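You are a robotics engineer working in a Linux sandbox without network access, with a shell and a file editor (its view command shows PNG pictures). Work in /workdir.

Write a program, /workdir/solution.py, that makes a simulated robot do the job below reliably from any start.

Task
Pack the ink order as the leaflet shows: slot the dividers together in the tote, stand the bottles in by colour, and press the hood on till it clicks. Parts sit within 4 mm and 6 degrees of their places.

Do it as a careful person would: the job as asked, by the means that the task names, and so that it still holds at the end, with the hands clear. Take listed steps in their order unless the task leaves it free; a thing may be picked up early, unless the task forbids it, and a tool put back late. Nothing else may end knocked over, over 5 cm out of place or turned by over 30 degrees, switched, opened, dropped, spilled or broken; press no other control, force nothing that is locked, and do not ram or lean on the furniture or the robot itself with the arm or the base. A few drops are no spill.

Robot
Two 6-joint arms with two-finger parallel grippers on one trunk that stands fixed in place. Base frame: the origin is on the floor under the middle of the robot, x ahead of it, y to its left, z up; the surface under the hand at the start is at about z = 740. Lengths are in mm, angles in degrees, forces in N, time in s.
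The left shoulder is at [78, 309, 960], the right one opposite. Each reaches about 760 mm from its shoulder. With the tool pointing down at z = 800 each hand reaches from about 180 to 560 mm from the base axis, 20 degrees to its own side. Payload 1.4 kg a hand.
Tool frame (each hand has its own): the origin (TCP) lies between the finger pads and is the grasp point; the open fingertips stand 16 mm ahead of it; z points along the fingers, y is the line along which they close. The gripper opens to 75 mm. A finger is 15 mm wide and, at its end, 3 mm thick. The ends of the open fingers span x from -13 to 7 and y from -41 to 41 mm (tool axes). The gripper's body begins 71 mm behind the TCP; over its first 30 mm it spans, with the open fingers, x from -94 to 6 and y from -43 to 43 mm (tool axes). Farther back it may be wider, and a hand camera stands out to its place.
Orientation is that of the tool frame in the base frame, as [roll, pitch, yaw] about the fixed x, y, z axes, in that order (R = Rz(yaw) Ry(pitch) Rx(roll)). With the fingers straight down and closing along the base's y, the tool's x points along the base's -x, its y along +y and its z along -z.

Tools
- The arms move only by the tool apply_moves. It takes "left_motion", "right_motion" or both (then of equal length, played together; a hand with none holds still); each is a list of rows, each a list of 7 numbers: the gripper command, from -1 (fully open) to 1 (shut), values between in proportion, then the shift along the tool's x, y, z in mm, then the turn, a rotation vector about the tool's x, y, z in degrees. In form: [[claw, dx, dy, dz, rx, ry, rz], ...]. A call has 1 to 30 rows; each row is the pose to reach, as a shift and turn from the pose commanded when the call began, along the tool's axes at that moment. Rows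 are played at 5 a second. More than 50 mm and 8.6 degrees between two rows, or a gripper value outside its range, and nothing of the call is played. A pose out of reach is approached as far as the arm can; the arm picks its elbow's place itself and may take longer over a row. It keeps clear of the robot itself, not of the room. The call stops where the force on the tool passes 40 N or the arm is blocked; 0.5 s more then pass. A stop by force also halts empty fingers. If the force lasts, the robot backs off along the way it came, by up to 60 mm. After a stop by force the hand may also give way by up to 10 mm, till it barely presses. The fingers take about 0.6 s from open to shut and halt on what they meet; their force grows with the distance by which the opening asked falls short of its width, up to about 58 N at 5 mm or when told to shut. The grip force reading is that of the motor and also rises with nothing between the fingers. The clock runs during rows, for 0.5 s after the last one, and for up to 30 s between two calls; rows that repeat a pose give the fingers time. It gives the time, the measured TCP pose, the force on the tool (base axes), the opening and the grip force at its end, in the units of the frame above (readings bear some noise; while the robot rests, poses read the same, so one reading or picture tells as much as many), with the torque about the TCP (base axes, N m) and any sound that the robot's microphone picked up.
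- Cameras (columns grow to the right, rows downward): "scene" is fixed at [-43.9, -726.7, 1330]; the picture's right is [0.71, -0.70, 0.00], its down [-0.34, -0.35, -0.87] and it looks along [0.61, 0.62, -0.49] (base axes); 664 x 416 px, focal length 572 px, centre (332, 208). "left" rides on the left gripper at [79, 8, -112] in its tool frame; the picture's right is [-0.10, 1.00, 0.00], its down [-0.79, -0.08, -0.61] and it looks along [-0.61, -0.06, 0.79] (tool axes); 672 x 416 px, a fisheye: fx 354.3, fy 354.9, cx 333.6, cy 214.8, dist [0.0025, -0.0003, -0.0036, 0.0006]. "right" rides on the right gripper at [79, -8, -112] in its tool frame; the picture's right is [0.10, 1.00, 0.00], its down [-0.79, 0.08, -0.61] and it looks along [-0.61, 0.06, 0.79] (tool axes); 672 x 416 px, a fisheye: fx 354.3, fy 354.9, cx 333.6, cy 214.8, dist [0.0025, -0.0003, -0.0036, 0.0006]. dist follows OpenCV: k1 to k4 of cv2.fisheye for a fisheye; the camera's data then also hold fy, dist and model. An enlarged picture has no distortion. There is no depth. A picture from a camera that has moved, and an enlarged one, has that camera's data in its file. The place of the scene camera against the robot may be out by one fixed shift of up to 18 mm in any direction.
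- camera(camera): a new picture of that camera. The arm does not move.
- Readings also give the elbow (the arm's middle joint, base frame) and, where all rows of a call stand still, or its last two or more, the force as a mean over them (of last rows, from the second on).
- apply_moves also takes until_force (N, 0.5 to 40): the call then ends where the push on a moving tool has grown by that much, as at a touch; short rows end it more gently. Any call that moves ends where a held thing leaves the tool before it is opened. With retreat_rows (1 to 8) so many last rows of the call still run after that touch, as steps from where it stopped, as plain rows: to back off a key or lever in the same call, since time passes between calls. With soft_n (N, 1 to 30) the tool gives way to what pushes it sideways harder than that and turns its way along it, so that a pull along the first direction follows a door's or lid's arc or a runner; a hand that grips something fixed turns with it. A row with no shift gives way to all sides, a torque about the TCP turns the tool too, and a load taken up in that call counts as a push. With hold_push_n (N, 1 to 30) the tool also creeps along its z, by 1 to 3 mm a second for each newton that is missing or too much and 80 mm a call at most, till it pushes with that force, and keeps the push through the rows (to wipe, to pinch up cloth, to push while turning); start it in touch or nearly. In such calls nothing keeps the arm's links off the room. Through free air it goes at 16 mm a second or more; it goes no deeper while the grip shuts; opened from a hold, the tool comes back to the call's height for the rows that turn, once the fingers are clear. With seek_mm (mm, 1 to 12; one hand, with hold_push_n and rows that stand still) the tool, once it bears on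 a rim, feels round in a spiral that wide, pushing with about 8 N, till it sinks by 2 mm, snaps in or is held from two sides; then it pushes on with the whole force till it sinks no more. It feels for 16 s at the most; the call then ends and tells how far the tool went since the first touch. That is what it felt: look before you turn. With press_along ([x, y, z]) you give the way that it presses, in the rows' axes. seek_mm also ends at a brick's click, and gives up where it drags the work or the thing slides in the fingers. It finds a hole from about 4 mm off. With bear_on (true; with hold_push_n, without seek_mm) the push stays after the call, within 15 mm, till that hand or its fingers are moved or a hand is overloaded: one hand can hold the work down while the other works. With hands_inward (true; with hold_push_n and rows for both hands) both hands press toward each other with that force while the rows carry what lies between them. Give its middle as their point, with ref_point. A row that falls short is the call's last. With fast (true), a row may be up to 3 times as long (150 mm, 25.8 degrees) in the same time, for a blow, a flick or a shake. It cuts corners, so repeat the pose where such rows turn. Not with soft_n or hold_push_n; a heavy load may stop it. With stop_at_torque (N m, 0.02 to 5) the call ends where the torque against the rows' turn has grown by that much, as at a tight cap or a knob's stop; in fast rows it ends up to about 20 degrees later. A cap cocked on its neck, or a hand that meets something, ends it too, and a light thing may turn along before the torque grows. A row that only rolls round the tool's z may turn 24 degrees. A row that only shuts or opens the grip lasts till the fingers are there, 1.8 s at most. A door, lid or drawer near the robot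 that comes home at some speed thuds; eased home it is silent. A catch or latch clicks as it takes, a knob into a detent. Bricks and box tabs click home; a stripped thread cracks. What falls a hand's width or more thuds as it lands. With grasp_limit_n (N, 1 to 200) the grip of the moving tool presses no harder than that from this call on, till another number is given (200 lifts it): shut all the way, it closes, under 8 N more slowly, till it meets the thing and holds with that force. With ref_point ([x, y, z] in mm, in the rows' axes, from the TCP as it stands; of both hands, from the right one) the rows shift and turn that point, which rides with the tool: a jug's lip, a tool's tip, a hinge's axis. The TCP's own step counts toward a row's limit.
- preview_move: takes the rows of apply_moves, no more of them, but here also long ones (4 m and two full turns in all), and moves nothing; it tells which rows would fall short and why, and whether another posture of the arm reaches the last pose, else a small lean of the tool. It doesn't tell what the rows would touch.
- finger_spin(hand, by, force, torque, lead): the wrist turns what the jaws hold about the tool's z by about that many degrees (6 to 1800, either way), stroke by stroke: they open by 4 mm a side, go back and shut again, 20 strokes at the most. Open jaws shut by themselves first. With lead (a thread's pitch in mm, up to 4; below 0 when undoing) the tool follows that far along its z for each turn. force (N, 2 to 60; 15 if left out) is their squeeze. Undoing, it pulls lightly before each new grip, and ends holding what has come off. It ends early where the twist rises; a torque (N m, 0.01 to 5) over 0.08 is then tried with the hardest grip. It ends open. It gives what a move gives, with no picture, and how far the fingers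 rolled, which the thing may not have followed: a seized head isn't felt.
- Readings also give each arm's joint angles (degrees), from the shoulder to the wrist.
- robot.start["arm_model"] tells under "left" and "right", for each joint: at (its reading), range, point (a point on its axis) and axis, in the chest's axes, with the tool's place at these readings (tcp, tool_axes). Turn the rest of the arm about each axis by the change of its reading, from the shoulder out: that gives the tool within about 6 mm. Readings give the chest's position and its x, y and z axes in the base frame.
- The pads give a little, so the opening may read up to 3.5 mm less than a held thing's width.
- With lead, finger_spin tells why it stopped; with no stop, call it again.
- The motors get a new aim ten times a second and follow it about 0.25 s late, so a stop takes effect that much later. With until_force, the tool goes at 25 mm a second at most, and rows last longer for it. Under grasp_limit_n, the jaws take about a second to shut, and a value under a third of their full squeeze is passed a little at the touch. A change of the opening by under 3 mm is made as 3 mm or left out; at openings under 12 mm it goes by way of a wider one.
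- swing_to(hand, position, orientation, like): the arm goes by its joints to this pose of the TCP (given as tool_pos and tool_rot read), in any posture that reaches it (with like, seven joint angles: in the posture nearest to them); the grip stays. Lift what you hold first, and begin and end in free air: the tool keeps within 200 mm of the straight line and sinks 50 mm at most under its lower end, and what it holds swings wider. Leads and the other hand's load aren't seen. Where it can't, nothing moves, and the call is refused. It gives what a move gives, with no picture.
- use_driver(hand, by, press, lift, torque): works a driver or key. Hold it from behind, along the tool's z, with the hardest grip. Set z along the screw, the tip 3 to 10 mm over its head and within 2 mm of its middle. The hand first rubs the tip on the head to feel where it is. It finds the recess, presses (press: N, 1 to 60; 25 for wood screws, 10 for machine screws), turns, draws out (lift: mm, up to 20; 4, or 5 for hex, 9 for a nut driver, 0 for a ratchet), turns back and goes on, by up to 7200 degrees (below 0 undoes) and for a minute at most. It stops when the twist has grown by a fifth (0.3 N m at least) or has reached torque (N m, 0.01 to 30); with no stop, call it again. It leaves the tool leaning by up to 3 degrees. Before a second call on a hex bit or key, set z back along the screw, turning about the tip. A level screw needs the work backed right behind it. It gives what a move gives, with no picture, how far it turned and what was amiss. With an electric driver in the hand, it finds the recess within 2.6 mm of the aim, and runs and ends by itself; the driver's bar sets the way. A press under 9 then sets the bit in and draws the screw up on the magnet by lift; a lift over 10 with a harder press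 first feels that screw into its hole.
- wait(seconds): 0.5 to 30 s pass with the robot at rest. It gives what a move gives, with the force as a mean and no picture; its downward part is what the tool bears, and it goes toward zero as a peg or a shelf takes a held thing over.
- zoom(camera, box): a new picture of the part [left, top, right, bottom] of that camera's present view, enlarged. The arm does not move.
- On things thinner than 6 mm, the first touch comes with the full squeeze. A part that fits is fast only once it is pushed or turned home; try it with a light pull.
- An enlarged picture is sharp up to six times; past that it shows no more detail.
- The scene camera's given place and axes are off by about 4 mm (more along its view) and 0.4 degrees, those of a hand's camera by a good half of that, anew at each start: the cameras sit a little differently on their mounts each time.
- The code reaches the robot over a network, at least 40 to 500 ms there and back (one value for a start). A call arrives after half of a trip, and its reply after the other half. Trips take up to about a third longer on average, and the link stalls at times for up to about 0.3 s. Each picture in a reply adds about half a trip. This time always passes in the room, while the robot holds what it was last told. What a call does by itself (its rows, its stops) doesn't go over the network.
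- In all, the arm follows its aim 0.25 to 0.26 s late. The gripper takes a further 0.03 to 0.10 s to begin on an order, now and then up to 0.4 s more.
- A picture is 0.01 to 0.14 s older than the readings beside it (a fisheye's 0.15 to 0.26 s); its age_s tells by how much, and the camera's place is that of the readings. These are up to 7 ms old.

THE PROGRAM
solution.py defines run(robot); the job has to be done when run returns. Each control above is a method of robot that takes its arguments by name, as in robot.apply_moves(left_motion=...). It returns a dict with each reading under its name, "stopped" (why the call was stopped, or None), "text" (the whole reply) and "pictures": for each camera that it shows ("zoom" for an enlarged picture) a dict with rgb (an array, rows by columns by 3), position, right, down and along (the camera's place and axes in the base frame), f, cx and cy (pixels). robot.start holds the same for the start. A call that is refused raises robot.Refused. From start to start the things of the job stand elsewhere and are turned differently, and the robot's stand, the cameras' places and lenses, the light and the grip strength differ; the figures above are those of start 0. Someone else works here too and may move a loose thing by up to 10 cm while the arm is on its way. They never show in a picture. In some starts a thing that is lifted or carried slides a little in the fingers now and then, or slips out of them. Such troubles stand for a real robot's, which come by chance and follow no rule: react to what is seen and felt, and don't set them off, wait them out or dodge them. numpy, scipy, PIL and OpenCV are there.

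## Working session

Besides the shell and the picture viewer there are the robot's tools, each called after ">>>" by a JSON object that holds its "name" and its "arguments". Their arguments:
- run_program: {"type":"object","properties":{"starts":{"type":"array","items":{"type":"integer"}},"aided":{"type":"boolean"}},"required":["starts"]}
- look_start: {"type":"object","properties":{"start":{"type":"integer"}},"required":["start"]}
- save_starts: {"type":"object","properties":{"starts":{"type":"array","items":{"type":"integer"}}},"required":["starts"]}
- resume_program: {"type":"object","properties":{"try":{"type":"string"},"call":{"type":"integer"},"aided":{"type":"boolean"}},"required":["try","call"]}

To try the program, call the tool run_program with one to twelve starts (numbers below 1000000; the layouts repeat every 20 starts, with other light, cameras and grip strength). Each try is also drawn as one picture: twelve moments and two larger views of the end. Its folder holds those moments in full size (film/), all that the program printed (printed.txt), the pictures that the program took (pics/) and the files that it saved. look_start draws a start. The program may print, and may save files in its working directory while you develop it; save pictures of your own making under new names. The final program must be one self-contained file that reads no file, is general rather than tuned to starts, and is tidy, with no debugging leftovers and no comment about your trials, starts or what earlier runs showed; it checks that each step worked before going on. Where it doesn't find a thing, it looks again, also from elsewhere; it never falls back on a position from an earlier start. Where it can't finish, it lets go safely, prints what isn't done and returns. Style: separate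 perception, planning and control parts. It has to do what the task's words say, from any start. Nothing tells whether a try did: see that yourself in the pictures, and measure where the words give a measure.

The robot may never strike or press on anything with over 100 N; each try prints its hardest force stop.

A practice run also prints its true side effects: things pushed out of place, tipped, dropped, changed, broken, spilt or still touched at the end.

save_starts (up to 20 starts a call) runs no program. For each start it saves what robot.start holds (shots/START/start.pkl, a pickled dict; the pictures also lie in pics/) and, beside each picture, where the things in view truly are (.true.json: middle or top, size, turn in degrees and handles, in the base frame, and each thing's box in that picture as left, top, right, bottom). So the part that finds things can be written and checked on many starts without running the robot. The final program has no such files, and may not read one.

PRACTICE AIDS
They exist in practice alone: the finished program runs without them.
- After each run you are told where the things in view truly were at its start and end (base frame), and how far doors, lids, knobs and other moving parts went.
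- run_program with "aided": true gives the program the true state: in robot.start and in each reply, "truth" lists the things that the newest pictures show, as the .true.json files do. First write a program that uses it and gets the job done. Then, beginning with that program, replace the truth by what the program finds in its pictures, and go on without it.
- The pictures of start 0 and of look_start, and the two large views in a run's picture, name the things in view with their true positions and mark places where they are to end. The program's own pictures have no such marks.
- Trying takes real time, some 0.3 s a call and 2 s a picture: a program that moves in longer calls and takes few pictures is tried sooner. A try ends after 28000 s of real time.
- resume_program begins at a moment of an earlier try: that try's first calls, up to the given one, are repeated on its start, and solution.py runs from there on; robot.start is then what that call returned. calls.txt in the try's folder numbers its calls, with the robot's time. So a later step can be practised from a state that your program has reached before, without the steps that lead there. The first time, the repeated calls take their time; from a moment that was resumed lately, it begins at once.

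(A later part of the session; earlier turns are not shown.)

>>> {"name": "run_program", "arguments": {"starts": [99,79,59,19,82,73,74,83,80,87], "aided": true}}

```text
start 99: the program ran to its end; ended at 281 s after 136 calls; force stops 0; side effects: ink hood is still touched; picture: runs/029_start99/film.png
truly, at the start (base frame, mm): short divider middle [531.0, 111.0, 782.0], turned 6.0 degrees; short divider middle [527.0, 149.0, 782.0], turned 6.0 degrees; short divider middle [523.0, 187.0, 782.0], turned 6.0 degrees; long divider middle [519.0, 225.0, 782.0], turned 6.0 degrees; long divider middle [516.0, 263.0, 782.0], turned 6.0 degrees; red ink bottle middle [554.0, -312.0, 791.0], turned -101.0 degrees; blue ink bottle middle [366.0, -166.0, 791.0], turned -57.0 degrees; blue ink bottle middle [466.0, -479.0, 791.0], turned -55.0 degrees; red ink bottle middle [641.0, -236.0, 791.0], turned -30.0 degrees; black ink bottle middle [389.0, -252.0, 791.0], turned -20.0 degrees; black ink bottle middle [457.0, -299.0, 791.0], turned -11.0 degrees; black ink bottle middle [463.0, -402.0, 791.0], turned 49.0 degrees; black ink bottle middle [714.0, -319.0, 791.0], turned 56.0 degrees; red ink bottle middle [567.0, -481.0, 791.0], turned 91.0 degrees; blue ink bottle middle [715.0, -481.0, 791.0], turned 105.0 degrees; blue ink bottle middle [526.0, -244.0, 791.0], turned 167.0 degrees
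truly, at the end (base frame, mm): short divider middle [531.0, 111.0, 782.0], turned 6.0 degrees; short divider middle [527.0, 149.0, 782.0], turned 6.0 degrees; short divider middle [523.0, 187.0, 782.0], turned 6.0 degrees; long divider middle [519.0, 225.0, 782.0], turned 6.0 degrees; long divider middle [516.0, 263.0, 782.0], turned 6.0 degrees; red ink bottle middle [554.0, -312.0, 791.0], turned -101.0 degrees; blue ink bottle middle [366.0, -166.0, 791.0], turned -57.0 degrees; blue ink bottle middle [466.0, -479.0, 791.0], turned -55.0 degrees; red ink bottle middle [641.0, -236.0, 791.0], turned -30.0 degrees; black ink bottle middle [389.0, -252.0, 791.0], turned -20.0 degrees; black ink bottle middle [457.0, -299.0, 791.0], turned -11.0 degrees; black ink bottle middle [463.0, -402.0, 791.0], turned 49.0 degrees; black ink bottle middle [714.0, -319.0, 791.0], turned 56.0 degrees; red ink bottle middle [567.0, -481.0, 791.0], turned 91.0 degrees; blue ink bottle middle [715.0, -481.0, 791.0], turned 105.0 degrees; blue ink bottle middle [526.0, -244.0, 791.0], turned 167.0 degrees
left 75 o+ d+ s+(1, -1)r14 o+ d+ s-(-1, -1)r13 o+ d+ s+(-1, 1)r1 o- d+ s-(1, -1)r14
calls 137 t 281.0 cpu 48

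start 79: the program ran to its end; ended at 280 s after 154 calls; force stops 0; side effects: ink hood is still touched; picture: runs/029_start79/film.png
truly, at the start (base frame, mm): short divider middle [531.0, 111.0, 782.0], turned 6.0 degrees; short divider middle [527.0, 149.0, 782.0], turned 6.0 degrees; short divider middle [523.0, 187.0, 782.0], turned 6.0 degrees; long divider middle [519.0, 225.0, 782.0], turned 6.0 degrees; long divider middle [516.0, 263.0, 782.0], turned 6.0 degrees; red ink bottle middle [554.0, -312.0, 791.0], turned -101.0 degrees; blue ink bottle middle [366.0, -166.0, 791.0], turned -57.0 degrees; blue ink bottle middle [466.0, -479.0, 791.0], turned -55.0 degrees; red ink bottle middle [641.0, -236.0, 791.0], turned -30.0 degrees; black ink bottle middle [389.0, -252.0, 791.0], turned -20.0 degrees; black ink bottle middle [457.0, -299.0, 791.0], turned -11.0 degrees; black ink bottle middle [463.0, -402.0, 791.0], turned 49.0 degrees; black ink bottle middle [714.0, -319.0, 791.0], turned 56.0 degrees; red ink bottle middle [567.0, -481.0, 791.0], turned 91.0 degrees; blue ink bottle middle [715.0, -481.0, 791.0], turned 105.0 degrees; blue ink bottle middle [526.0, -244.0, 791.0], turned 167.0 degrees
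truly, at the end (base frame, mm): short divider middle [531.0, 111.0, 782.0], turned 6.0 degrees; short divider middle [527.0, 149.0, 782.0], turned 6.0 degrees; short divider middle [523.0, 187.0, 782.0], turned 6.0 degrees; long divider middle [519.0, 225.0, 782.0], turned 6.0 degrees; long divider middle [516.0, 263.0, 782.0], turned 6.0 degrees; red ink bottle middle [554.0, -312.0, 791.0], turned -101.0 degrees; blue ink bottle middle [366.0, -166.0, 791.0], turned -57.0 degrees; blue ink bottle middle [466.0, -479.0, 791.0], turned -55.0 degrees; red ink bottle middle [641.0, -236.0, 791.0], turned -30.0 degrees; black ink bottle middle [389.0, -252.0, 791.0], turned -20.0 degrees; black ink bottle middle [457.0, -299.0, 791.0], turned -11.0 degrees; black ink bottle middle [463.0, -402.0, 791.0], turned 49.0 degrees; black ink bottle middle [714.0, -319.0, 791.0], turned 56.0 degrees; red ink bottle middle [567.0, -481.0, 791.0], turned 91.0 degrees; blue ink bottle middle [715.0, -481.0, 791.0], turned 105.0 degrees; blue ink bottle middle [526.0, -244.0, 791.0], turned 167.0 degrees
left 75 o+ d+ s+(1, -1)r13 o+ d+ s+(-1, -1)r12 o+ d+ s+(-1, 1)r-1 o- d- s+(1, -1)r13
calls 155 t 279.6 cpu 58

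start 59: the program ran to its end; ended at 252 s after 146 calls; force stops 0; side effects: ink hood is still touched; picture: runs/029_start59/film.png
truly, at the start (base frame, mm): short divider middle [531.0, 111.0, 782.0], turned 6.0 degrees; short divider middle [527.0, 149.0, 782.0], turned 6.0 degrees; short divider middle [523.0, 187.0, 782.0], turned 6.0 degrees; long divider middle [519.0, 225.0, 782.0], turned 6.0 degrees; long divider middle [516.0, 263.0, 782.0], turned 6.0 degrees; red ink bottle middle [554.0, -312.0, 791.0], turned -101.0 degrees; blue ink bottle middle [366.0, -166.0, 791.0], turned -57.0 degrees; blue ink bottle middle [466.0, -479.0, 791.0], turned -55.0 degrees; red ink bottle middle [641.0, -236.0, 791.0], turned -30.0 degrees; black ink bottle middle [389.0, -252.0, 791.0], turned -20.0 degrees; black ink bottle middle [457.0, -299.0, 791.0], turned -11.0 degrees; black ink bottle middle [463.0, -402.0, 791.0], turned 49.0 degrees; black ink bottle middle [714.0, -319.0, 791.0], turned 56.0 degrees; red ink bottle middle [567.0, -481.0, 791.0], turned 91.0 degrees; blue ink bottle middle [715.0, -481.0, 791.0], turned 105.0 degrees; blue ink bottle middle [526.0, -244.0, 791.0], turned 167.0 degrees
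truly, at the end (base frame, mm): short divider middle [531.0, 111.0, 782.0], turned 6.0 degrees; short divider middle [527.0, 149.0, 782.0], turned 6.0 degrees; short divider middle [523.0, 187.0, 782.0], turned 6.0 degrees; long divider middle [519.0, 225.0, 782.0], turned 6.0 degrees; long divider middle [516.0, 263.0, 782.0], turned 6.0 degrees; red ink bottle middle [554.0, -312.0, 791.0], turned -101.0 degrees; blue ink bottle middle [366.0, -166.0, 791.0], turned -57.0 degrees; blue ink bottle middle [466.0, -479.0, 791.0], turned -55.0 degrees; red ink bottle middle [641.0, -236.0, 791.0], turned -30.0 degrees; black ink bottle middle [389.0, -252.0, 791.0], turned -20.0 degrees; black ink bottle middle [457.0, -299.0, 791.0], turned -11.0 degrees; black ink bottle middle [463.0, -402.0, 791.0], turned 49.0 degrees; black ink bottle middle [714.0, -319.0, 791.0], turned 56.0 degrees; red ink bottle middle [567.0, -481.0, 791.0], turned 91.0 degrees; blue ink bottle middle [715.0, -481.0, 791.0], turned 105.0 degrees; blue ink bottle middle [526.0, -244.0, 791.0], turned 167.0 degrees
left 75 o+ d+ s+(1, -1)r18 o+ d+ s+(-1, -1)r17 o+ d+ s+(-1, 1)r8 o- d- s-(1, -1)r18
calls 147 t 251.9 cpu 54

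start 19: the program ran to its end; ended at 331 s after 156 calls; force stops 0; side effects: ink hood is still touched; picture: runs/029_start19/film.png
truly, at the start (base frame, mm): short divider middle [531.0, 111.0, 782.0], turned 6.0 degrees; short divider middle [527.0, 149.0, 782.0], turned 6.0 degrees; short divider middle [523.0, 187.0, 782.0], turned 6.0 degrees; long divider middle [519.0, 225.0, 782.0], turned 6.0 degrees; long divider middle [516.0, 263.0, 782.0], turned 6.0 degrees; red ink bottle middle [554.0, -312.0, 791.0], turned -101.0 degrees; blue ink bottle middle [366.0, -166.0, 791.0], turned -57.0 degrees; blue ink bottle middle [466.0, -479.0, 791.0], turned -55.0 degrees; red ink bottle middle [641.0, -236.0, 791.0], turned -30.0 degrees; black ink bottle middle [389.0, -252.0, 791.0], turned -20.0 degrees; black ink bottle middle [457.0, -299.0, 791.0], turned -11.0 degrees; black ink bottle middle [463.0, -402.0, 791.0], turned 49.0 degrees; black ink bottle middle [714.0, -319.0, 791.0], turned 56.0 degrees; red ink bottle middle [567.0, -481.0, 791.0], turned 91.0 degrees; blue ink bottle middle [715.0, -481.0, 791.0], turned 105.0 degrees; blue ink bottle middle [526.0, -244.0, 791.0], turned 167.0 degrees
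truly, at the end (base frame, mm): short divider middle [531.0, 111.0, 782.0], turned 6.0 degrees; short divider middle [527.0, 149.0, 782.0], turned 6.0 degrees; short divider middle [523.0, 187.0, 782.0], turned 6.0 degrees; long divider middle [519.0, 225.0, 782.0], turned 6.0 degrees; long divider middle [516.0, 263.0, 782.0], turned 6.0 degrees; red ink bottle middle [554.0, -312.0, 791.0], turned -101.0 degrees; blue ink bottle middle [366.0, -166.0, 791.0], turned -57.0 degrees; blue ink bottle middle [466.0, -479.0, 791.0], turned -55.0 degrees; red ink bottle middle [641.0, -236.0, 791.0], turned -30.0 degrees; black ink bottle middle [389.0, -252.0, 791.0], turned -20.0 degrees; black ink bottle middle [457.0, -299.0, 791.0], turned -11.0 degrees; black ink bottle middle [463.0, -402.0, 791.0], turned 49.0 degrees; black ink bottle middle [714.0, -319.0, 791.0], turned 56.0 degrees; red ink bottle middle [567.0, -481.0, 791.0], turned 91.0 degrees; blue ink bottle middle [715.0, -481.0, 791.0], turned 105.0 degrees; blue ink bottle middle [526.0, -244.0, 791.0], turned 167.0 degrees
left 75 o+ d+ s-(1, -1)r13 o+ d+ s+(-1, -1)r12 o+ d+ s+(-1, 1)r-1 o- d- s-(1, -1)r13
calls 157 t 330.4 cpu 57

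start 82: the program ran to its end; ended at 333 s after 170 calls; force stops 0; side effects: ink hood is still touched; picture: runs/029_start82/film.png
truly, at the start (base frame, mm): short divider middle [525.0, 161.0, 782.0], turned -2.0 degrees; short divider middle [526.0, 199.0, 782.0], turned -2.0 degrees; short divider middle [527.0, 237.0, 782.0], turned -2.0 degrees; long divider middle [528.0, 275.0, 782.0], turned -2.0 degrees; long divider middle [529.0, 313.0, 782.0], turned -2.0 degrees; red ink bottle middle [515.0, -264.0, 791.0], turned -90.0 degrees; blue ink bottle middle [335.0, -121.0, 791.0], turned -94.0 degrees; blue ink bottle middle [341.0, -345.0, 791.0], turned -48.0 degrees; red ink bottle middle [594.0, -191.0, 791.0], turned -17.0 degrees; black ink bottle middle [344.0, -187.0, 791.0], turned -13.0 degrees; black ink bottle middle [385.0, -263.0, 791.0], turned 24.0 degrees; black ink bottle middle [420.0, -379.0, 791.0], turned 40.0 degrees; black ink bottle middle [598.0, -260.0, 791.0], turned 83.0 degrees; red ink bottle middle [495.0, -414.0, 791.0], turned 110.0 degrees; blue ink bottle middle [691.0, -286.0, 791.0], turned 92.0 degrees; blue ink bottle middle [508.0, -200.0, 791.0], turned 111.0 degrees
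truly, at the end (base frame, mm): short divider middle [525.0, 161.0, 782.0], turned -2.0 degrees; short divider middle [526.0, 199.0, 782.0], turned -2.0 degrees; short divider middle [527.0, 237.0, 782.0], turned -2.0 degrees; long divider middle [528.0, 275.0, 782.0], turned -2.0 degrees; long divider middle [529.0, 313.0, 782.0], turned -2.0 degrees; red ink bottle middle [515.0, -264.0, 791.0], turned -90.0 degrees; blue ink bottle middle [335.0, -121.0, 791.0], turned -94.0 degrees; blue ink bottle middle [341.0, -345.0, 791.0], turned -48.0 degrees; red ink bottle middle [594.0, -191.0, 791.0], turned -17.0 degrees; black ink bottle middle [344.0, -187.0, 791.0], turned -13.0 degrees; black ink bottle middle [385.0, -263.0, 791.0], turned 24.0 degrees; black ink bottle middle [420.0, -379.0, 791.0], turned 40.0 degrees; black ink bottle middle [598.0, -260.0, 791.0], turned 83.0 degrees; red ink bottle middle [495.0, -414.0, 791.0], turned 110.0 degrees; blue ink bottle middle [691.0, -286.0, 791.0], turned 92.0 degrees; blue ink bottle middle [508.0, -200.0, 791.0], turned 111.0 degrees
left 50 o+ d+ s+(1, -1)r35 o- d+ s+(-1, -1)r34 o+ d+ s-(-1, 1)r16 o+ d+ s+(1, -1)r35
calls 171 t 332.6 cpu 61

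start 73: the program ran to its end; ended at 267 s after 138 calls; force stops 0; side effects: ink hood is still touched; picture: runs/029_start73/film.png
truly, at the start (base frame, mm): short divider middle [546.0, 70.0, 782.0], turned -2.0 degrees; short divider middle [547.0, 108.0, 782.0], turned -2.0 degrees; short divider middle [549.0, 146.0, 782.0], turned -2.0 degrees; long divider middle [550.0, 184.0, 782.0], turned -2.0 degrees; long divider middle [551.0, 222.0, 782.0], turned -2.0 degrees; red ink bottle middle [509.0, -367.0, 791.0], turned -101.0 degrees; blue ink bottle middle [324.0, -192.0, 791.0], turned -30.0 degrees; blue ink bottle middle [444.0, -515.0, 791.0], turned -32.0 degrees; red ink bottle middle [600.0, -281.0, 791.0], turned -7.0 degrees; black ink bottle middle [408.0, -339.0, 791.0], turned -13.0 degrees; black ink bottle middle [515.0, -438.0, 791.0], turned 25.0 degrees; black ink bottle middle [384.0, -425.0, 791.0], turned 32.0 degrees; black ink bottle middle [620.0, -353.0, 791.0], turned 78.0 degrees; red ink bottle middle [515.0, -532.0, 791.0], turned 99.0 degrees; blue ink bottle middle [664.0, -544.0, 791.0], turned 110.0 degrees; blue ink bottle middle [487.0, -296.0, 791.0], turned 160.0 degrees
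truly, at the end (base frame, mm): short divider middle [546.0, 70.0, 782.0], turned -2.0 degrees; short divider middle [547.0, 108.0, 782.0], turned -2.0 degrees; short divider middle [549.0, 146.0, 782.0], turned -2.0 degrees; long divider middle [550.0, 184.0, 782.0], turned -2.0 degrees; long divider middle [551.0, 222.0, 782.0], turned -2.0 degrees; red ink bottle middle [509.0, -367.0, 791.0], turned -101.0 degrees; blue ink bottle middle [324.0, -192.0, 791.0], turned -30.0 degrees; blue ink bottle middle [444.0, -515.0, 791.0], turned -32.0 degrees; red ink bottle middle [600.0, -281.0, 791.0], turned -7.0 degrees; black ink bottle middle [408.0, -339.0, 791.0], turned -13.0 degrees; black ink bottle middle [515.0, -438.0, 791.0], turned 25.0 degrees; black ink bottle middle [384.0, -425.0, 791.0], turned 32.0 degrees; black ink bottle middle [620.0, -353.0, 791.0], turned 78.0 degrees; red ink bottle middle [515.0, -532.0, 791.0], turned 99.0 degrees; blue ink bottle middle [664.0, -544.0, 791.0], turned 110.0 degrees; blue ink bottle middle [487.0, -296.0, 791.0], turned 160.0 degrees
left 70 o+ d+ s+(1, -1)r30 o+ d+ s+(-1, -1)r30 o+ d+ s+(-1, 1)r23 o- d- s-(1, -1)r30
calls 139 t 266.9 cpu 49

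start 74: the program ran to its end; ended at 237 s after 141 calls; force stops 0; side effects: ink hood is still touched; picture: runs/029_start74/film.png
truly, at the start (base frame, mm): short divider middle [469.0, 214.0, 782.0], turned 4.0 degrees; short divider middle [466.0, 252.0, 782.0], turned 4.0 degrees; short divider middle [463.0, 290.0, 782.0], turned 4.0 degrees; long divider middle [461.0, 328.0, 782.0], turned 4.0 degrees; long divider middle [458.0, 366.0, 782.0], turned 4.0 degrees; red ink bottle middle [500.0, -212.0, 791.0], turned -92.0 degrees; blue ink bottle middle [382.0, -143.0, 791.0], turned -44.0 degrees; blue ink bottle middle [346.0, -314.0, 791.0], turned -11.0 degrees; red ink bottle middle [589.0, -140.0, 791.0], turned -24.0 degrees; black ink bottle middle [370.0, -219.0, 791.0], turned 7.0 degrees; black ink bottle middle [519.0, -282.0, 791.0], turned 23.0 degrees; black ink bottle middle [424.0, -305.0, 791.0], turned 45.0 degrees; black ink bottle middle [590.0, -214.0, 791.0], turned 71.0 degrees; red ink bottle middle [522.0, -381.0, 791.0], turned 95.0 degrees; blue ink bottle middle [706.0, -340.0, 791.0], turned 130.0 degrees; blue ink bottle middle [477.0, -136.0, 791.0], turned 148.0 degrees
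truly, at the end (base frame, mm): short divider middle [469.0, 214.0, 782.0], turned 4.0 degrees; short divider middle [466.0, 252.0, 782.0], turned 4.0 degrees; short divider middle [463.0, 290.0, 782.0], turned 4.0 degrees; long divider middle [461.0, 328.0, 782.0], turned 4.0 degrees; long divider middle [458.0, 366.0, 782.0], turned 4.0 degrees; red ink bottle middle [500.0, -212.0, 791.0], turned -92.0 degrees; blue ink bottle middle [382.0, -143.0, 791.0], turned -44.0 degrees; blue ink bottle middle [346.0, -314.0, 791.0], turned -11.0 degrees; red ink bottle middle [589.0, -140.0, 791.0], turned -24.0 degrees; black ink bottle middle [370.0, -219.0, 791.0], turned 7.0 degrees; black ink bottle middle [519.0, -282.0, 791.0], turned 23.0 degrees; black ink bottle middle [424.0, -305.0, 791.0], turned 45.0 degrees; black ink bottle middle [590.0, -214.0, 791.0], turned 71.0 degrees; red ink bottle middle [522.0, -381.0, 791.0], turned 95.0 degrees; blue ink bottle middle [706.0, -340.0, 791.0], turned 130.0 degrees; blue ink bottle middle [477.0, -136.0, 791.0], turned 148.0 degrees
left 53 o+ d+ s+(1, -1)r35 o+ d+ s+(-1, -1)r35 o+ d- s+(-1, 1)r11 o+ d+ s+(1, -1)r35
calls 142 t 237.4 cpu 50

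start 83: the program ran to its end; ended at 255 s after 142 calls; force stops 0; side effects: ink hood is still touched; picture: runs/029_start83/film.png
truly, at the start (base frame, mm): short divider middle [522.0, 120.0, 782.0], turned 3.0 degrees; short divider middle [520.0, 158.0, 782.0], turned 3.0 degrees; short divider middle [518.0, 196.0, 782.0], turned 3.0 degrees; long divider middle [516.0, 234.0, 782.0], turned 3.0 degrees; long divider middle [514.0, 272.0, 782.0], turned 3.0 degrees; red ink bottle middle [504.0, -312.0, 791.0], turned -94.0 degrees; blue ink bottle middle [357.0, -145.0, 791.0], turned -39.0 degrees; blue ink bottle middle [326.0, -376.0, 791.0], turned -45.0 degrees; red ink bottle middle [669.0, -205.0, 791.0], turned 10.0 degrees; black ink bottle middle [376.0, -230.0, 791.0], turned -23.0 degrees; black ink bottle middle [515.0, -393.0, 791.0], turned 18.0 degrees; black ink bottle middle [436.0, -310.0, 791.0], turned 62.0 degrees; black ink bottle middle [652.0, -305.0, 791.0], turned 90.0 degrees; red ink bottle middle [421.0, -420.0, 791.0], turned 76.0 degrees; blue ink bottle middle [562.0, -489.0, 791.0], turned 84.0 degrees; blue ink bottle middle [528.0, -242.0, 791.0], turned 128.0 degrees
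truly, at the end (base frame, mm): short divider middle [522.0, 120.0, 782.0], turned 3.0 degrees; short divider middle [520.0, 158.0, 782.0], turned 3.0 degrees; short divider middle [518.0, 196.0, 782.0], turned 3.0 degrees; long divider middle [516.0, 234.0, 782.0], turned 3.0 degrees; long divider middle [514.0, 272.0, 782.0], turned 3.0 degrees; red ink bottle middle [504.0, -312.0, 791.0], turned -94.0 degrees; blue ink bottle middle [357.0, -145.0, 791.0], turned -39.0 degrees; blue ink bottle middle [326.0, -376.0, 791.0], turned -45.0 degrees; red ink bottle middle [669.0, -205.0, 791.0], turned 10.0 degrees; black ink bottle middle [376.0, -230.0, 791.0], turned -23.0 degrees; black ink bottle middle [515.0, -393.0, 791.0], turned 18.0 degrees; black ink bottle middle [436.0, -310.0, 791.0], turned 62.0 degrees; black ink bottle middle [652.0, -305.0, 791.0], turned 90.0 degrees; red ink bottle middle [421.0, -420.0, 791.0], turned 76.0 degrees; blue ink bottle middle [562.0, -489.0, 791.0], turned 84.0 degrees; blue ink bottle middle [528.0, -242.0, 791.0], turned 128.0 degrees
left 65 o+ d+ s-(1, -1)r32 o+ d+ s+(-1, -1)r32 o+ d+ s-(-1, 1)r19 o- d- s-(1, -1)r32
calls 143 t 255.2 cpu 48

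start 80: the program ran to its end; ended at 305 s after 160 calls; force stops 0; side effects: ink hood is still touched; picture: runs/029_start80/film.png
truly, at the start (base frame, mm): short divider middle [563.0, 147.0, 782.0], turned 1.0 degrees; short divider middle [562.0, 185.0, 782.0], turned 1.0 degrees; short divider middle [562.0, 223.0, 782.0], turned 1.0 degrees; long divider middle [561.0, 261.0, 782.0], turned 1.0 degrees; long divider middle [561.0, 299.0, 782.0], turned 1.0 degrees; red ink bottle middle [515.0, -264.0, 791.0], turned -90.0 degrees; blue ink bottle middle [353.0, -134.0, 791.0], turned -54.0 degrees; blue ink bottle middle [366.0, -344.0, 791.0], turned -42.0 degrees; red ink bottle middle [631.0, -183.0, 791.0], turned 4.0 degrees; black ink bottle middle [378.0, -223.0, 791.0], turned -15.0 degrees; black ink bottle middle [515.0, -338.0, 791.0], turned 25.0 degrees; black ink bottle middle [440.0, -338.0, 791.0], turned 48.0 degrees; black ink bottle middle [619.0, -271.0, 791.0], turned 86.0 degrees; red ink bottle middle [436.0, -426.0, 791.0], turned 61.0 degrees; blue ink bottle middle [570.0, -437.0, 791.0], turned 141.0 degrees; blue ink bottle middle [459.0, -178.0, 791.0], turned 128.0 degrees
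truly, at the end (base frame, mm): short divider middle [563.0, 147.0, 782.0], turned 1.0 degrees; short divider middle [562.0, 185.0, 782.0], turned 1.0 degrees; short divider middle [562.0, 223.0, 782.0], turned 1.0 degrees; long divider middle [561.0, 261.0, 782.0], turned 1.0 degrees; long divider middle [561.0, 299.0, 782.0], turned 1.0 degrees; red ink bottle middle [515.0, -264.0, 791.0], turned -90.0 degrees; blue ink bottle middle [353.0, -134.0, 791.0], turned -54.0 degrees; blue ink bottle middle [366.0, -344.0, 791.0], turned -42.0 degrees; red ink bottle middle [631.0, -183.0, 791.0], turned 4.0 degrees; black ink bottle middle [378.0, -223.0, 791.0], turned -15.0 degrees; black ink bottle middle [515.0, -338.0, 791.0], turned 25.0 degrees; black ink bottle middle [440.0, -338.0, 791.0], turned 48.0 degrees; black ink bottle middle [619.0, -271.0, 791.0], turned 86.0 degrees; red ink bottle middle [436.0, -426.0, 791.0], turned 61.0 degrees; blue ink bottle middle [570.0, -437.0, 791.0], turned 141.0 degrees; blue ink bottle middle [459.0, -178.0, 791.0], turned 128.0 degrees
left 60 o- d- s+(1, -1)r31 o+ d+ s+(-1, -1)r30 o+ d+ s+(-1, 1)r14 o- d- s+(1, -1)r31
calls 161 t 305.2 cpu 54

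start 87: the program ran to its end; ended at 275 s after 140 calls; force stops 0; side effects: ink hood is still touched; picture: runs/029_start87/film.png
truly, at the start (base frame, mm): short divider middle [521.0, 166.0, 782.0], turned -11.0 degrees; short divider middle [528.0, 203.0, 782.0], turned -11.0 degrees; short divider middle [535.0, 240.0, 782.0], turned -11.0 degrees; long divider middle [543.0, 278.0, 782.0], turned -11.0 degrees; long divider middle [550.0, 315.0, 782.0], turned -11.0 degrees; red ink bottle middle [503.0, -264.0, 791.0], turned -96.0 degrees; blue ink bottle middle [394.0, -119.0, 791.0], turned -68.0 degrees; blue ink bottle middle [413.0, -426.0, 791.0], turned -66.0 degrees; red ink bottle middle [673.0, -186.0, 791.0], turned -20.0 degrees; black ink bottle middle [360.0, -194.0, 791.0], turned 18.0 degrees; black ink bottle middle [518.0, -337.0, 791.0], turned 19.0 degrees; black ink bottle middle [328.0, -321.0, 791.0], turned 43.0 degrees; black ink bottle middle [671.0, -275.0, 791.0], turned 60.0 degrees; red ink bottle middle [405.0, -326.0, 791.0], turned 115.0 degrees; blue ink bottle middle [625.0, -456.0, 791.0], turned 83.0 degrees; blue ink bottle middle [506.0, -181.0, 791.0], turned 142.0 degrees
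truly, at the end (base frame, mm): short divider middle [521.0, 166.0, 782.0], turned -11.0 degrees; short divider middle [528.0, 203.0, 782.0], turned -11.0 degrees; short divider middle [535.0, 240.0, 782.0], turned -11.0 degrees; long divider middle [543.0, 278.0, 782.0], turned -11.0 degrees; long divider middle [550.0, 315.0, 782.0], turned -11.0 degrees; red ink bottle middle [503.0, -264.0, 791.0], turned -96.0 degrees; blue ink bottle middle [394.0, -119.0, 791.0], turned -68.0 degrees; blue ink bottle middle [413.0, -426.0, 791.0], turned -66.0 degrees; red ink bottle middle [673.0, -186.0, 791.0], turned -20.0 degrees; black ink bottle middle [360.0, -194.0, 791.0], turned 18.0 degrees; black ink bottle middle [518.0, -337.0, 791.0], turned 19.0 degrees; black ink bottle middle [328.0, -321.0, 791.0], turned 43.0 degrees; black ink bottle middle [671.0, -275.0, 791.0], turned 60.0 degrees; red ink bottle middle [405.0, -326.0, 791.0], turned 115.0 degrees; blue ink bottle middle [625.0, -456.0, 791.0], turned 83.0 degrees; blue ink bottle middle [506.0, -181.0, 791.0], turned 142.0 degrees
left 63 o+ d+ s+(1, -1)r33 o+ d+ s+(-1, -1)r33 o+ d- s-(-1, 1)r18 o+ d+ s+(1, -1)r33
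calls 141 t 275.0 cpu 49
```

```bash
cd /workdir; for s in 73 83; do echo "#### $s"; grep "== try\|gate\|feel\|enter False" runs/029_start$s/log.txt | awk '/== try/{printf "%s %s%s%s ", $3,$4,$5,$6; n=0} /gate/{g=$0;n++} /feel|enter False/{sub(/.*land/,"",g); print n, g, $0}'; done; grep -A22 "== try" runs/029_start73/log.txt | tail -60 | grep -v "look\|fit\|step" | cut -c1-170 | head -36
```

```text
#### 73
old (1,-1)30 2 [-0.9 0.6 -4.9 -0.2 1.5 0.3]   feel True [-3.1 0.1 -13.0 -0.7 0.4 -0.2]
deep (1,-1)30 3 [-3.3 0.9 -10.5 0.4 1.5 0.3]   feel True [-2.2 -0.2 -12.9 -0.6 0.0 0.2]
soft (1,-1)30 3 [-1.2 1.7 -7.5 0.1 0.7 0.2]   feel True [-0.4 -0.4 -8.8 0.2 0.2 0.2]
old (-1,-1)30 4 [-3.3 -1.5 -6.5 -1.0 1.1 0.5]   feel True [-1.4 0.1 -15.1 -1.0 1.0 0.3]
deep (-1,-1)30 3 [-1.3 1.4 -4.8 -0.1 0.7 -1.1]   feel True [-2.5 1.2 -14.8 -0.9 0.7 0.9]
soft (-1,-1)30 3 [-1.7 -3.7 -2.2 -2.1 1.5 -0.5]   feel True [-2.1 0.5 -14.1 -0.8 0.3 0.5]
old (-1,1)23 3 [0.3 0.9 -5.4 0.3 0.5 -0.3]   feel True [-0.6 -0.8 -10.7 -1.0 -0.1 0.2]
deep (-1,1)23 3 [-0.3 -0.3 -7.0 0.1 0.7 0.0]   feel True [-0.7 -0.5 -11.2 -0.9 0.1 0.3]
soft (-1,1)23 4 [1.1 0.9 -4.2 0.1 0.4 0.0]   feel True [-1.4 -0.9 -10.7 -1.1 -0.1 -0.2]
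old (1,-1)30 3 [-0.7 -0.6 -2.9 -0.2 0.3 -0.0]   feel False [2.2 4.1 2.2 0.2 0.3 -0.1]
deep (1,-1)30 3 [0.6 2.9 -9.7 0.3 0.5 0.3]   feel False [2.2 6.1 4.2 1.7 -0.5 -0.1]
soft (1,-1)30 3 [3.5 0.1 -4.7 -0.0 -0.2 -0.1]   feel False [3.9 5.9 2.4 1.1 -0.2 -0.4]
#### 83
old (1,-1)32 3 [-0.0 -2.9 -10.4 0.0 0.9 0.1]   feel True [-1.9 -0.2 -13.5 -1.5 0.5 -0.2]
deep (1,-1)32 3 [-0.2 -1.3 -6.7 -0.2 0.7 0.5]   feel True [-1.6 -0.1 -13.0 -0.8 0.5 -0.0]
soft (1,-1)32 4 [0.4 -1.7 -2.7 -0.3 0.3 0.1]   feel False [3.0 1.7 -0.0 -0.4 -0.1 -0.4]
old (-1,-1)32 3 [0.9 -0.8 -3.8 -1.1 0.7 0.2]   feel True [-3.8 -0.4 -16.1 -0.9 1.8 0.1]
deep (-1,-1)32 4 [-4.4 -2.9 -3.8 -0.3 1.0 0.5]   feel True [-3.7 -0.8 -16.2 -0.9 1.7 -0.1]
soft (-1,-1)32 3 [-0.7 2.4 -7.1 0.3 -0.5 -0.2]   feel True [-2.8 -0.2 -14.5 -0.6 1.3 0.3]
old (-1,1)19 4 [0.6 2.2 -3.3 1.0 0.1 -0.2]   feel True [-1.9 -1.0 -11.7 -0.6 1.1 -0.2]
deep (-1,1)19 2 [2.5 -3.3 -6.4 -0.5 -0.6 0.0]   feel True [-2.3 0.1 -10.4 -0.9 -0.2 0.1]
soft (-1,1)19 4 [5.3 2.5 -5.3 0.5 0.1 -0.3]   feel False [-0.5 5.1 2.8 0.2 -1.0 0.8]
old (1,-1)32 3 [1.6 -1.1 -4.8 -0.6 0.2 -0.3]   feel False [-0.2 8.1 2.0 0.5 -0.4 -0.6]
deep (1,-1)32 3 [-0.3 -0.6 -8.8 0.3 0.6 -0.2]   feel False [0.1 0.9 -1.8 -0.8 -0.0 -0.1]
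soft (1,-1)32 3 [-1.0 -1.0 -8.7 0.1 0.6 0.1]   feel False [1.6 2.2 -1.0 -0.6 -0.1 -0.1]
  hood [4.1 -3.9 36.2 7.5 4.9 0.3] in hand [89.5 0.8 23.4 -1.8 -107.5 -0.5]
  gate[103 -78 0] land[-1.6 1.3 4.7 0.4 0.5 0.2]
    play left c117 t229 n3 dq[0.03 0.79 0.19 -0.18 0.07 0.14] lag[0.01 0.25 -0.79 -1.42 -0.75 -0.21] b54 z166.7 F[-1 -0 -1] w15.6 
  hood [4.3 -6.7 27.5 6.3 5.2 -0.0] in hand [88.4 0.2 24.4 -1.7 -107.8 -1.1]
  gate[103 -78 0] land[-0.7 -0.6 -2.9 -0.2 0.3 -0.0]
  enter True
    play left c119 t234 n20 dq[-4.04 5.65 -2.62 -7.25 -7.85 7.29] lag[-0.01 0.50 -0.56 -2.01 -0.82 -0.07] b52 z151.5 F[-2 1 -0] w15.6 
--
== try deep (1, -1) 30
    play left c122 t239 n6 dq[3.27 -5.49 6.17 2.52 6.90 -7.16] lag[0.22 -0.02 -0.01 -1.62 -0.37 -0.43] b55 z183.2 F[-0 1 -1] w15.6 
  hood [0.9 -6.2 44.5 5.9 4.5 -0.5] in hand [87.7 -1.2 23.7 -1.8 -107.3 -2.4]
  gate[103 -78 0] land[-7.1 -5.1 15.7 -2.1 0.6 -0.7]
    play left c124 t242 n4 dq[0.68 1.00 -0.16 -1.80 1.15 -0.03] lag[0.24 0.08 -0.43 -2.32 -0.30 -0.02] b55 z177.4 F[0 1 -0] w15.6 
  hood [6.9 -2.8 38.6 7.1 4.6 -0.1] in hand [88.3 -1.3 23.4 -1.8 -107.3 -2.2]
  gate[103 -78 0] land[0.4 0.8 8.1 -0.2 0.3 -0.2]
    play left c126 t244 n3 dq[-0.02 1.55 0.13 -0.21 -0.04 0.06] lag[0.00 -0.16 -0.72 -1.46 -0.75 -0.11] b55 z161.0 F[-2 1 -2] w15.6 
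  hood [4.1 -5.4 21.5 6.2 5.7 0.3] in hand [89.2 -0.8 22.9 -2.0 -106.9 -1.6]
  gate[103 -78 0] land[0.6 2.9 -9.7 0.3 0.5 0.3]
  enter True
    play left c128 t249 n19 dq[-3.88 4.72 -2.21 -7.90 -8.18 7.80] lag[-0.25 0.72 -0.23 -2.22 -1.03 -0.04] b53 z154.5 F[-0 0 -1] w15.6 
--
== try soft (1, -1) 30
    play left c131 t254 n6 dq[3.27 -4.12 3.36 5.38 6.45 -7.14] lag[0.34 0.17 -0.11 -1.49 -0.05 -0.13] b54 z186.4 F[-0 0 -2] w15.6 
  hood [3.2 -5.9 47.8 6.1 4.2 -0.3] in hand [88.3 -1.0 21.8 -1.8 -107.0 -1.6]
  gate[103 -78 0] land[-5.0 -5.2 19.4 -2.1 0.5 -0.6]
    play left c133 t256 n3 dq[0.68 1.55 -0.09 -0.91 1.13 -0.50] lag[0.12 -0.21 -0.54 -2.65 -0.32 -0.43] b54 z172.1 F[-2 1 -2] w15.6 
  hood [6.6 -5.5 32.7 6.5 5.1 -0.1] in hand [89.5 -0.8 21.9 -2.0 -106.9 -1.5]
  gate[103 -78 0] land[0.9 -0.7 2.1 -0.3 0.5 -0.2]
    play left c135 t259 n3 dq[-0.05 0.84 -0.03 -0.37 -0.11 0.16] lag[0.00 0.01 -0.60 -1.39 -0.66 -0.13] b54 z164.6 F[-2 1 -2] w15.6 
  hood [8.2 -6.1 24.9 6.3 4.7 -0.2] in hand [88.8 -0.7 23.9 -1.8 -107.5 -1.2]
  gate[103 -78 0] land[3.5 0.1 -4.7 -0.0 -0.2 -0.1]
  enter True
    play left c137 t264 n19 dq[-3.96 5.02 -2.32 -6.78 -7.33 6.89] lag[-0.19 0.47 -0.20 -2.24 -1.07 0.22] b52 z152.1 F[-2 1 0] w15.6 
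```

```bash
cd /workdir; ls; wc -l src/*.py; cat mk.sh; ls runs | tail -5
```

```text
dev
mk.sh
pics
runs
shots
solution.py
src
start0
tmp
   263 src/10_geometry.py
   154 src/20_models.py
    63 src/25_kinematics.py
   291 src/30_vision.py
   365 src/40_scene.py
   359 src/50_planning.py
   214 src/60_control.py
   589 src/70_job.py
  2298 total
#!/bin/bash
# mk.sh [extra dev files]: build solution.py
cd /workdir && cat src/[0-9]*.py "$@" > solution.py && python -c "import ast;ast.parse(open('solution.py').read())" && wc -l solution.py
029_start80
029_start82
029_start83
029_start87
029_start99
```

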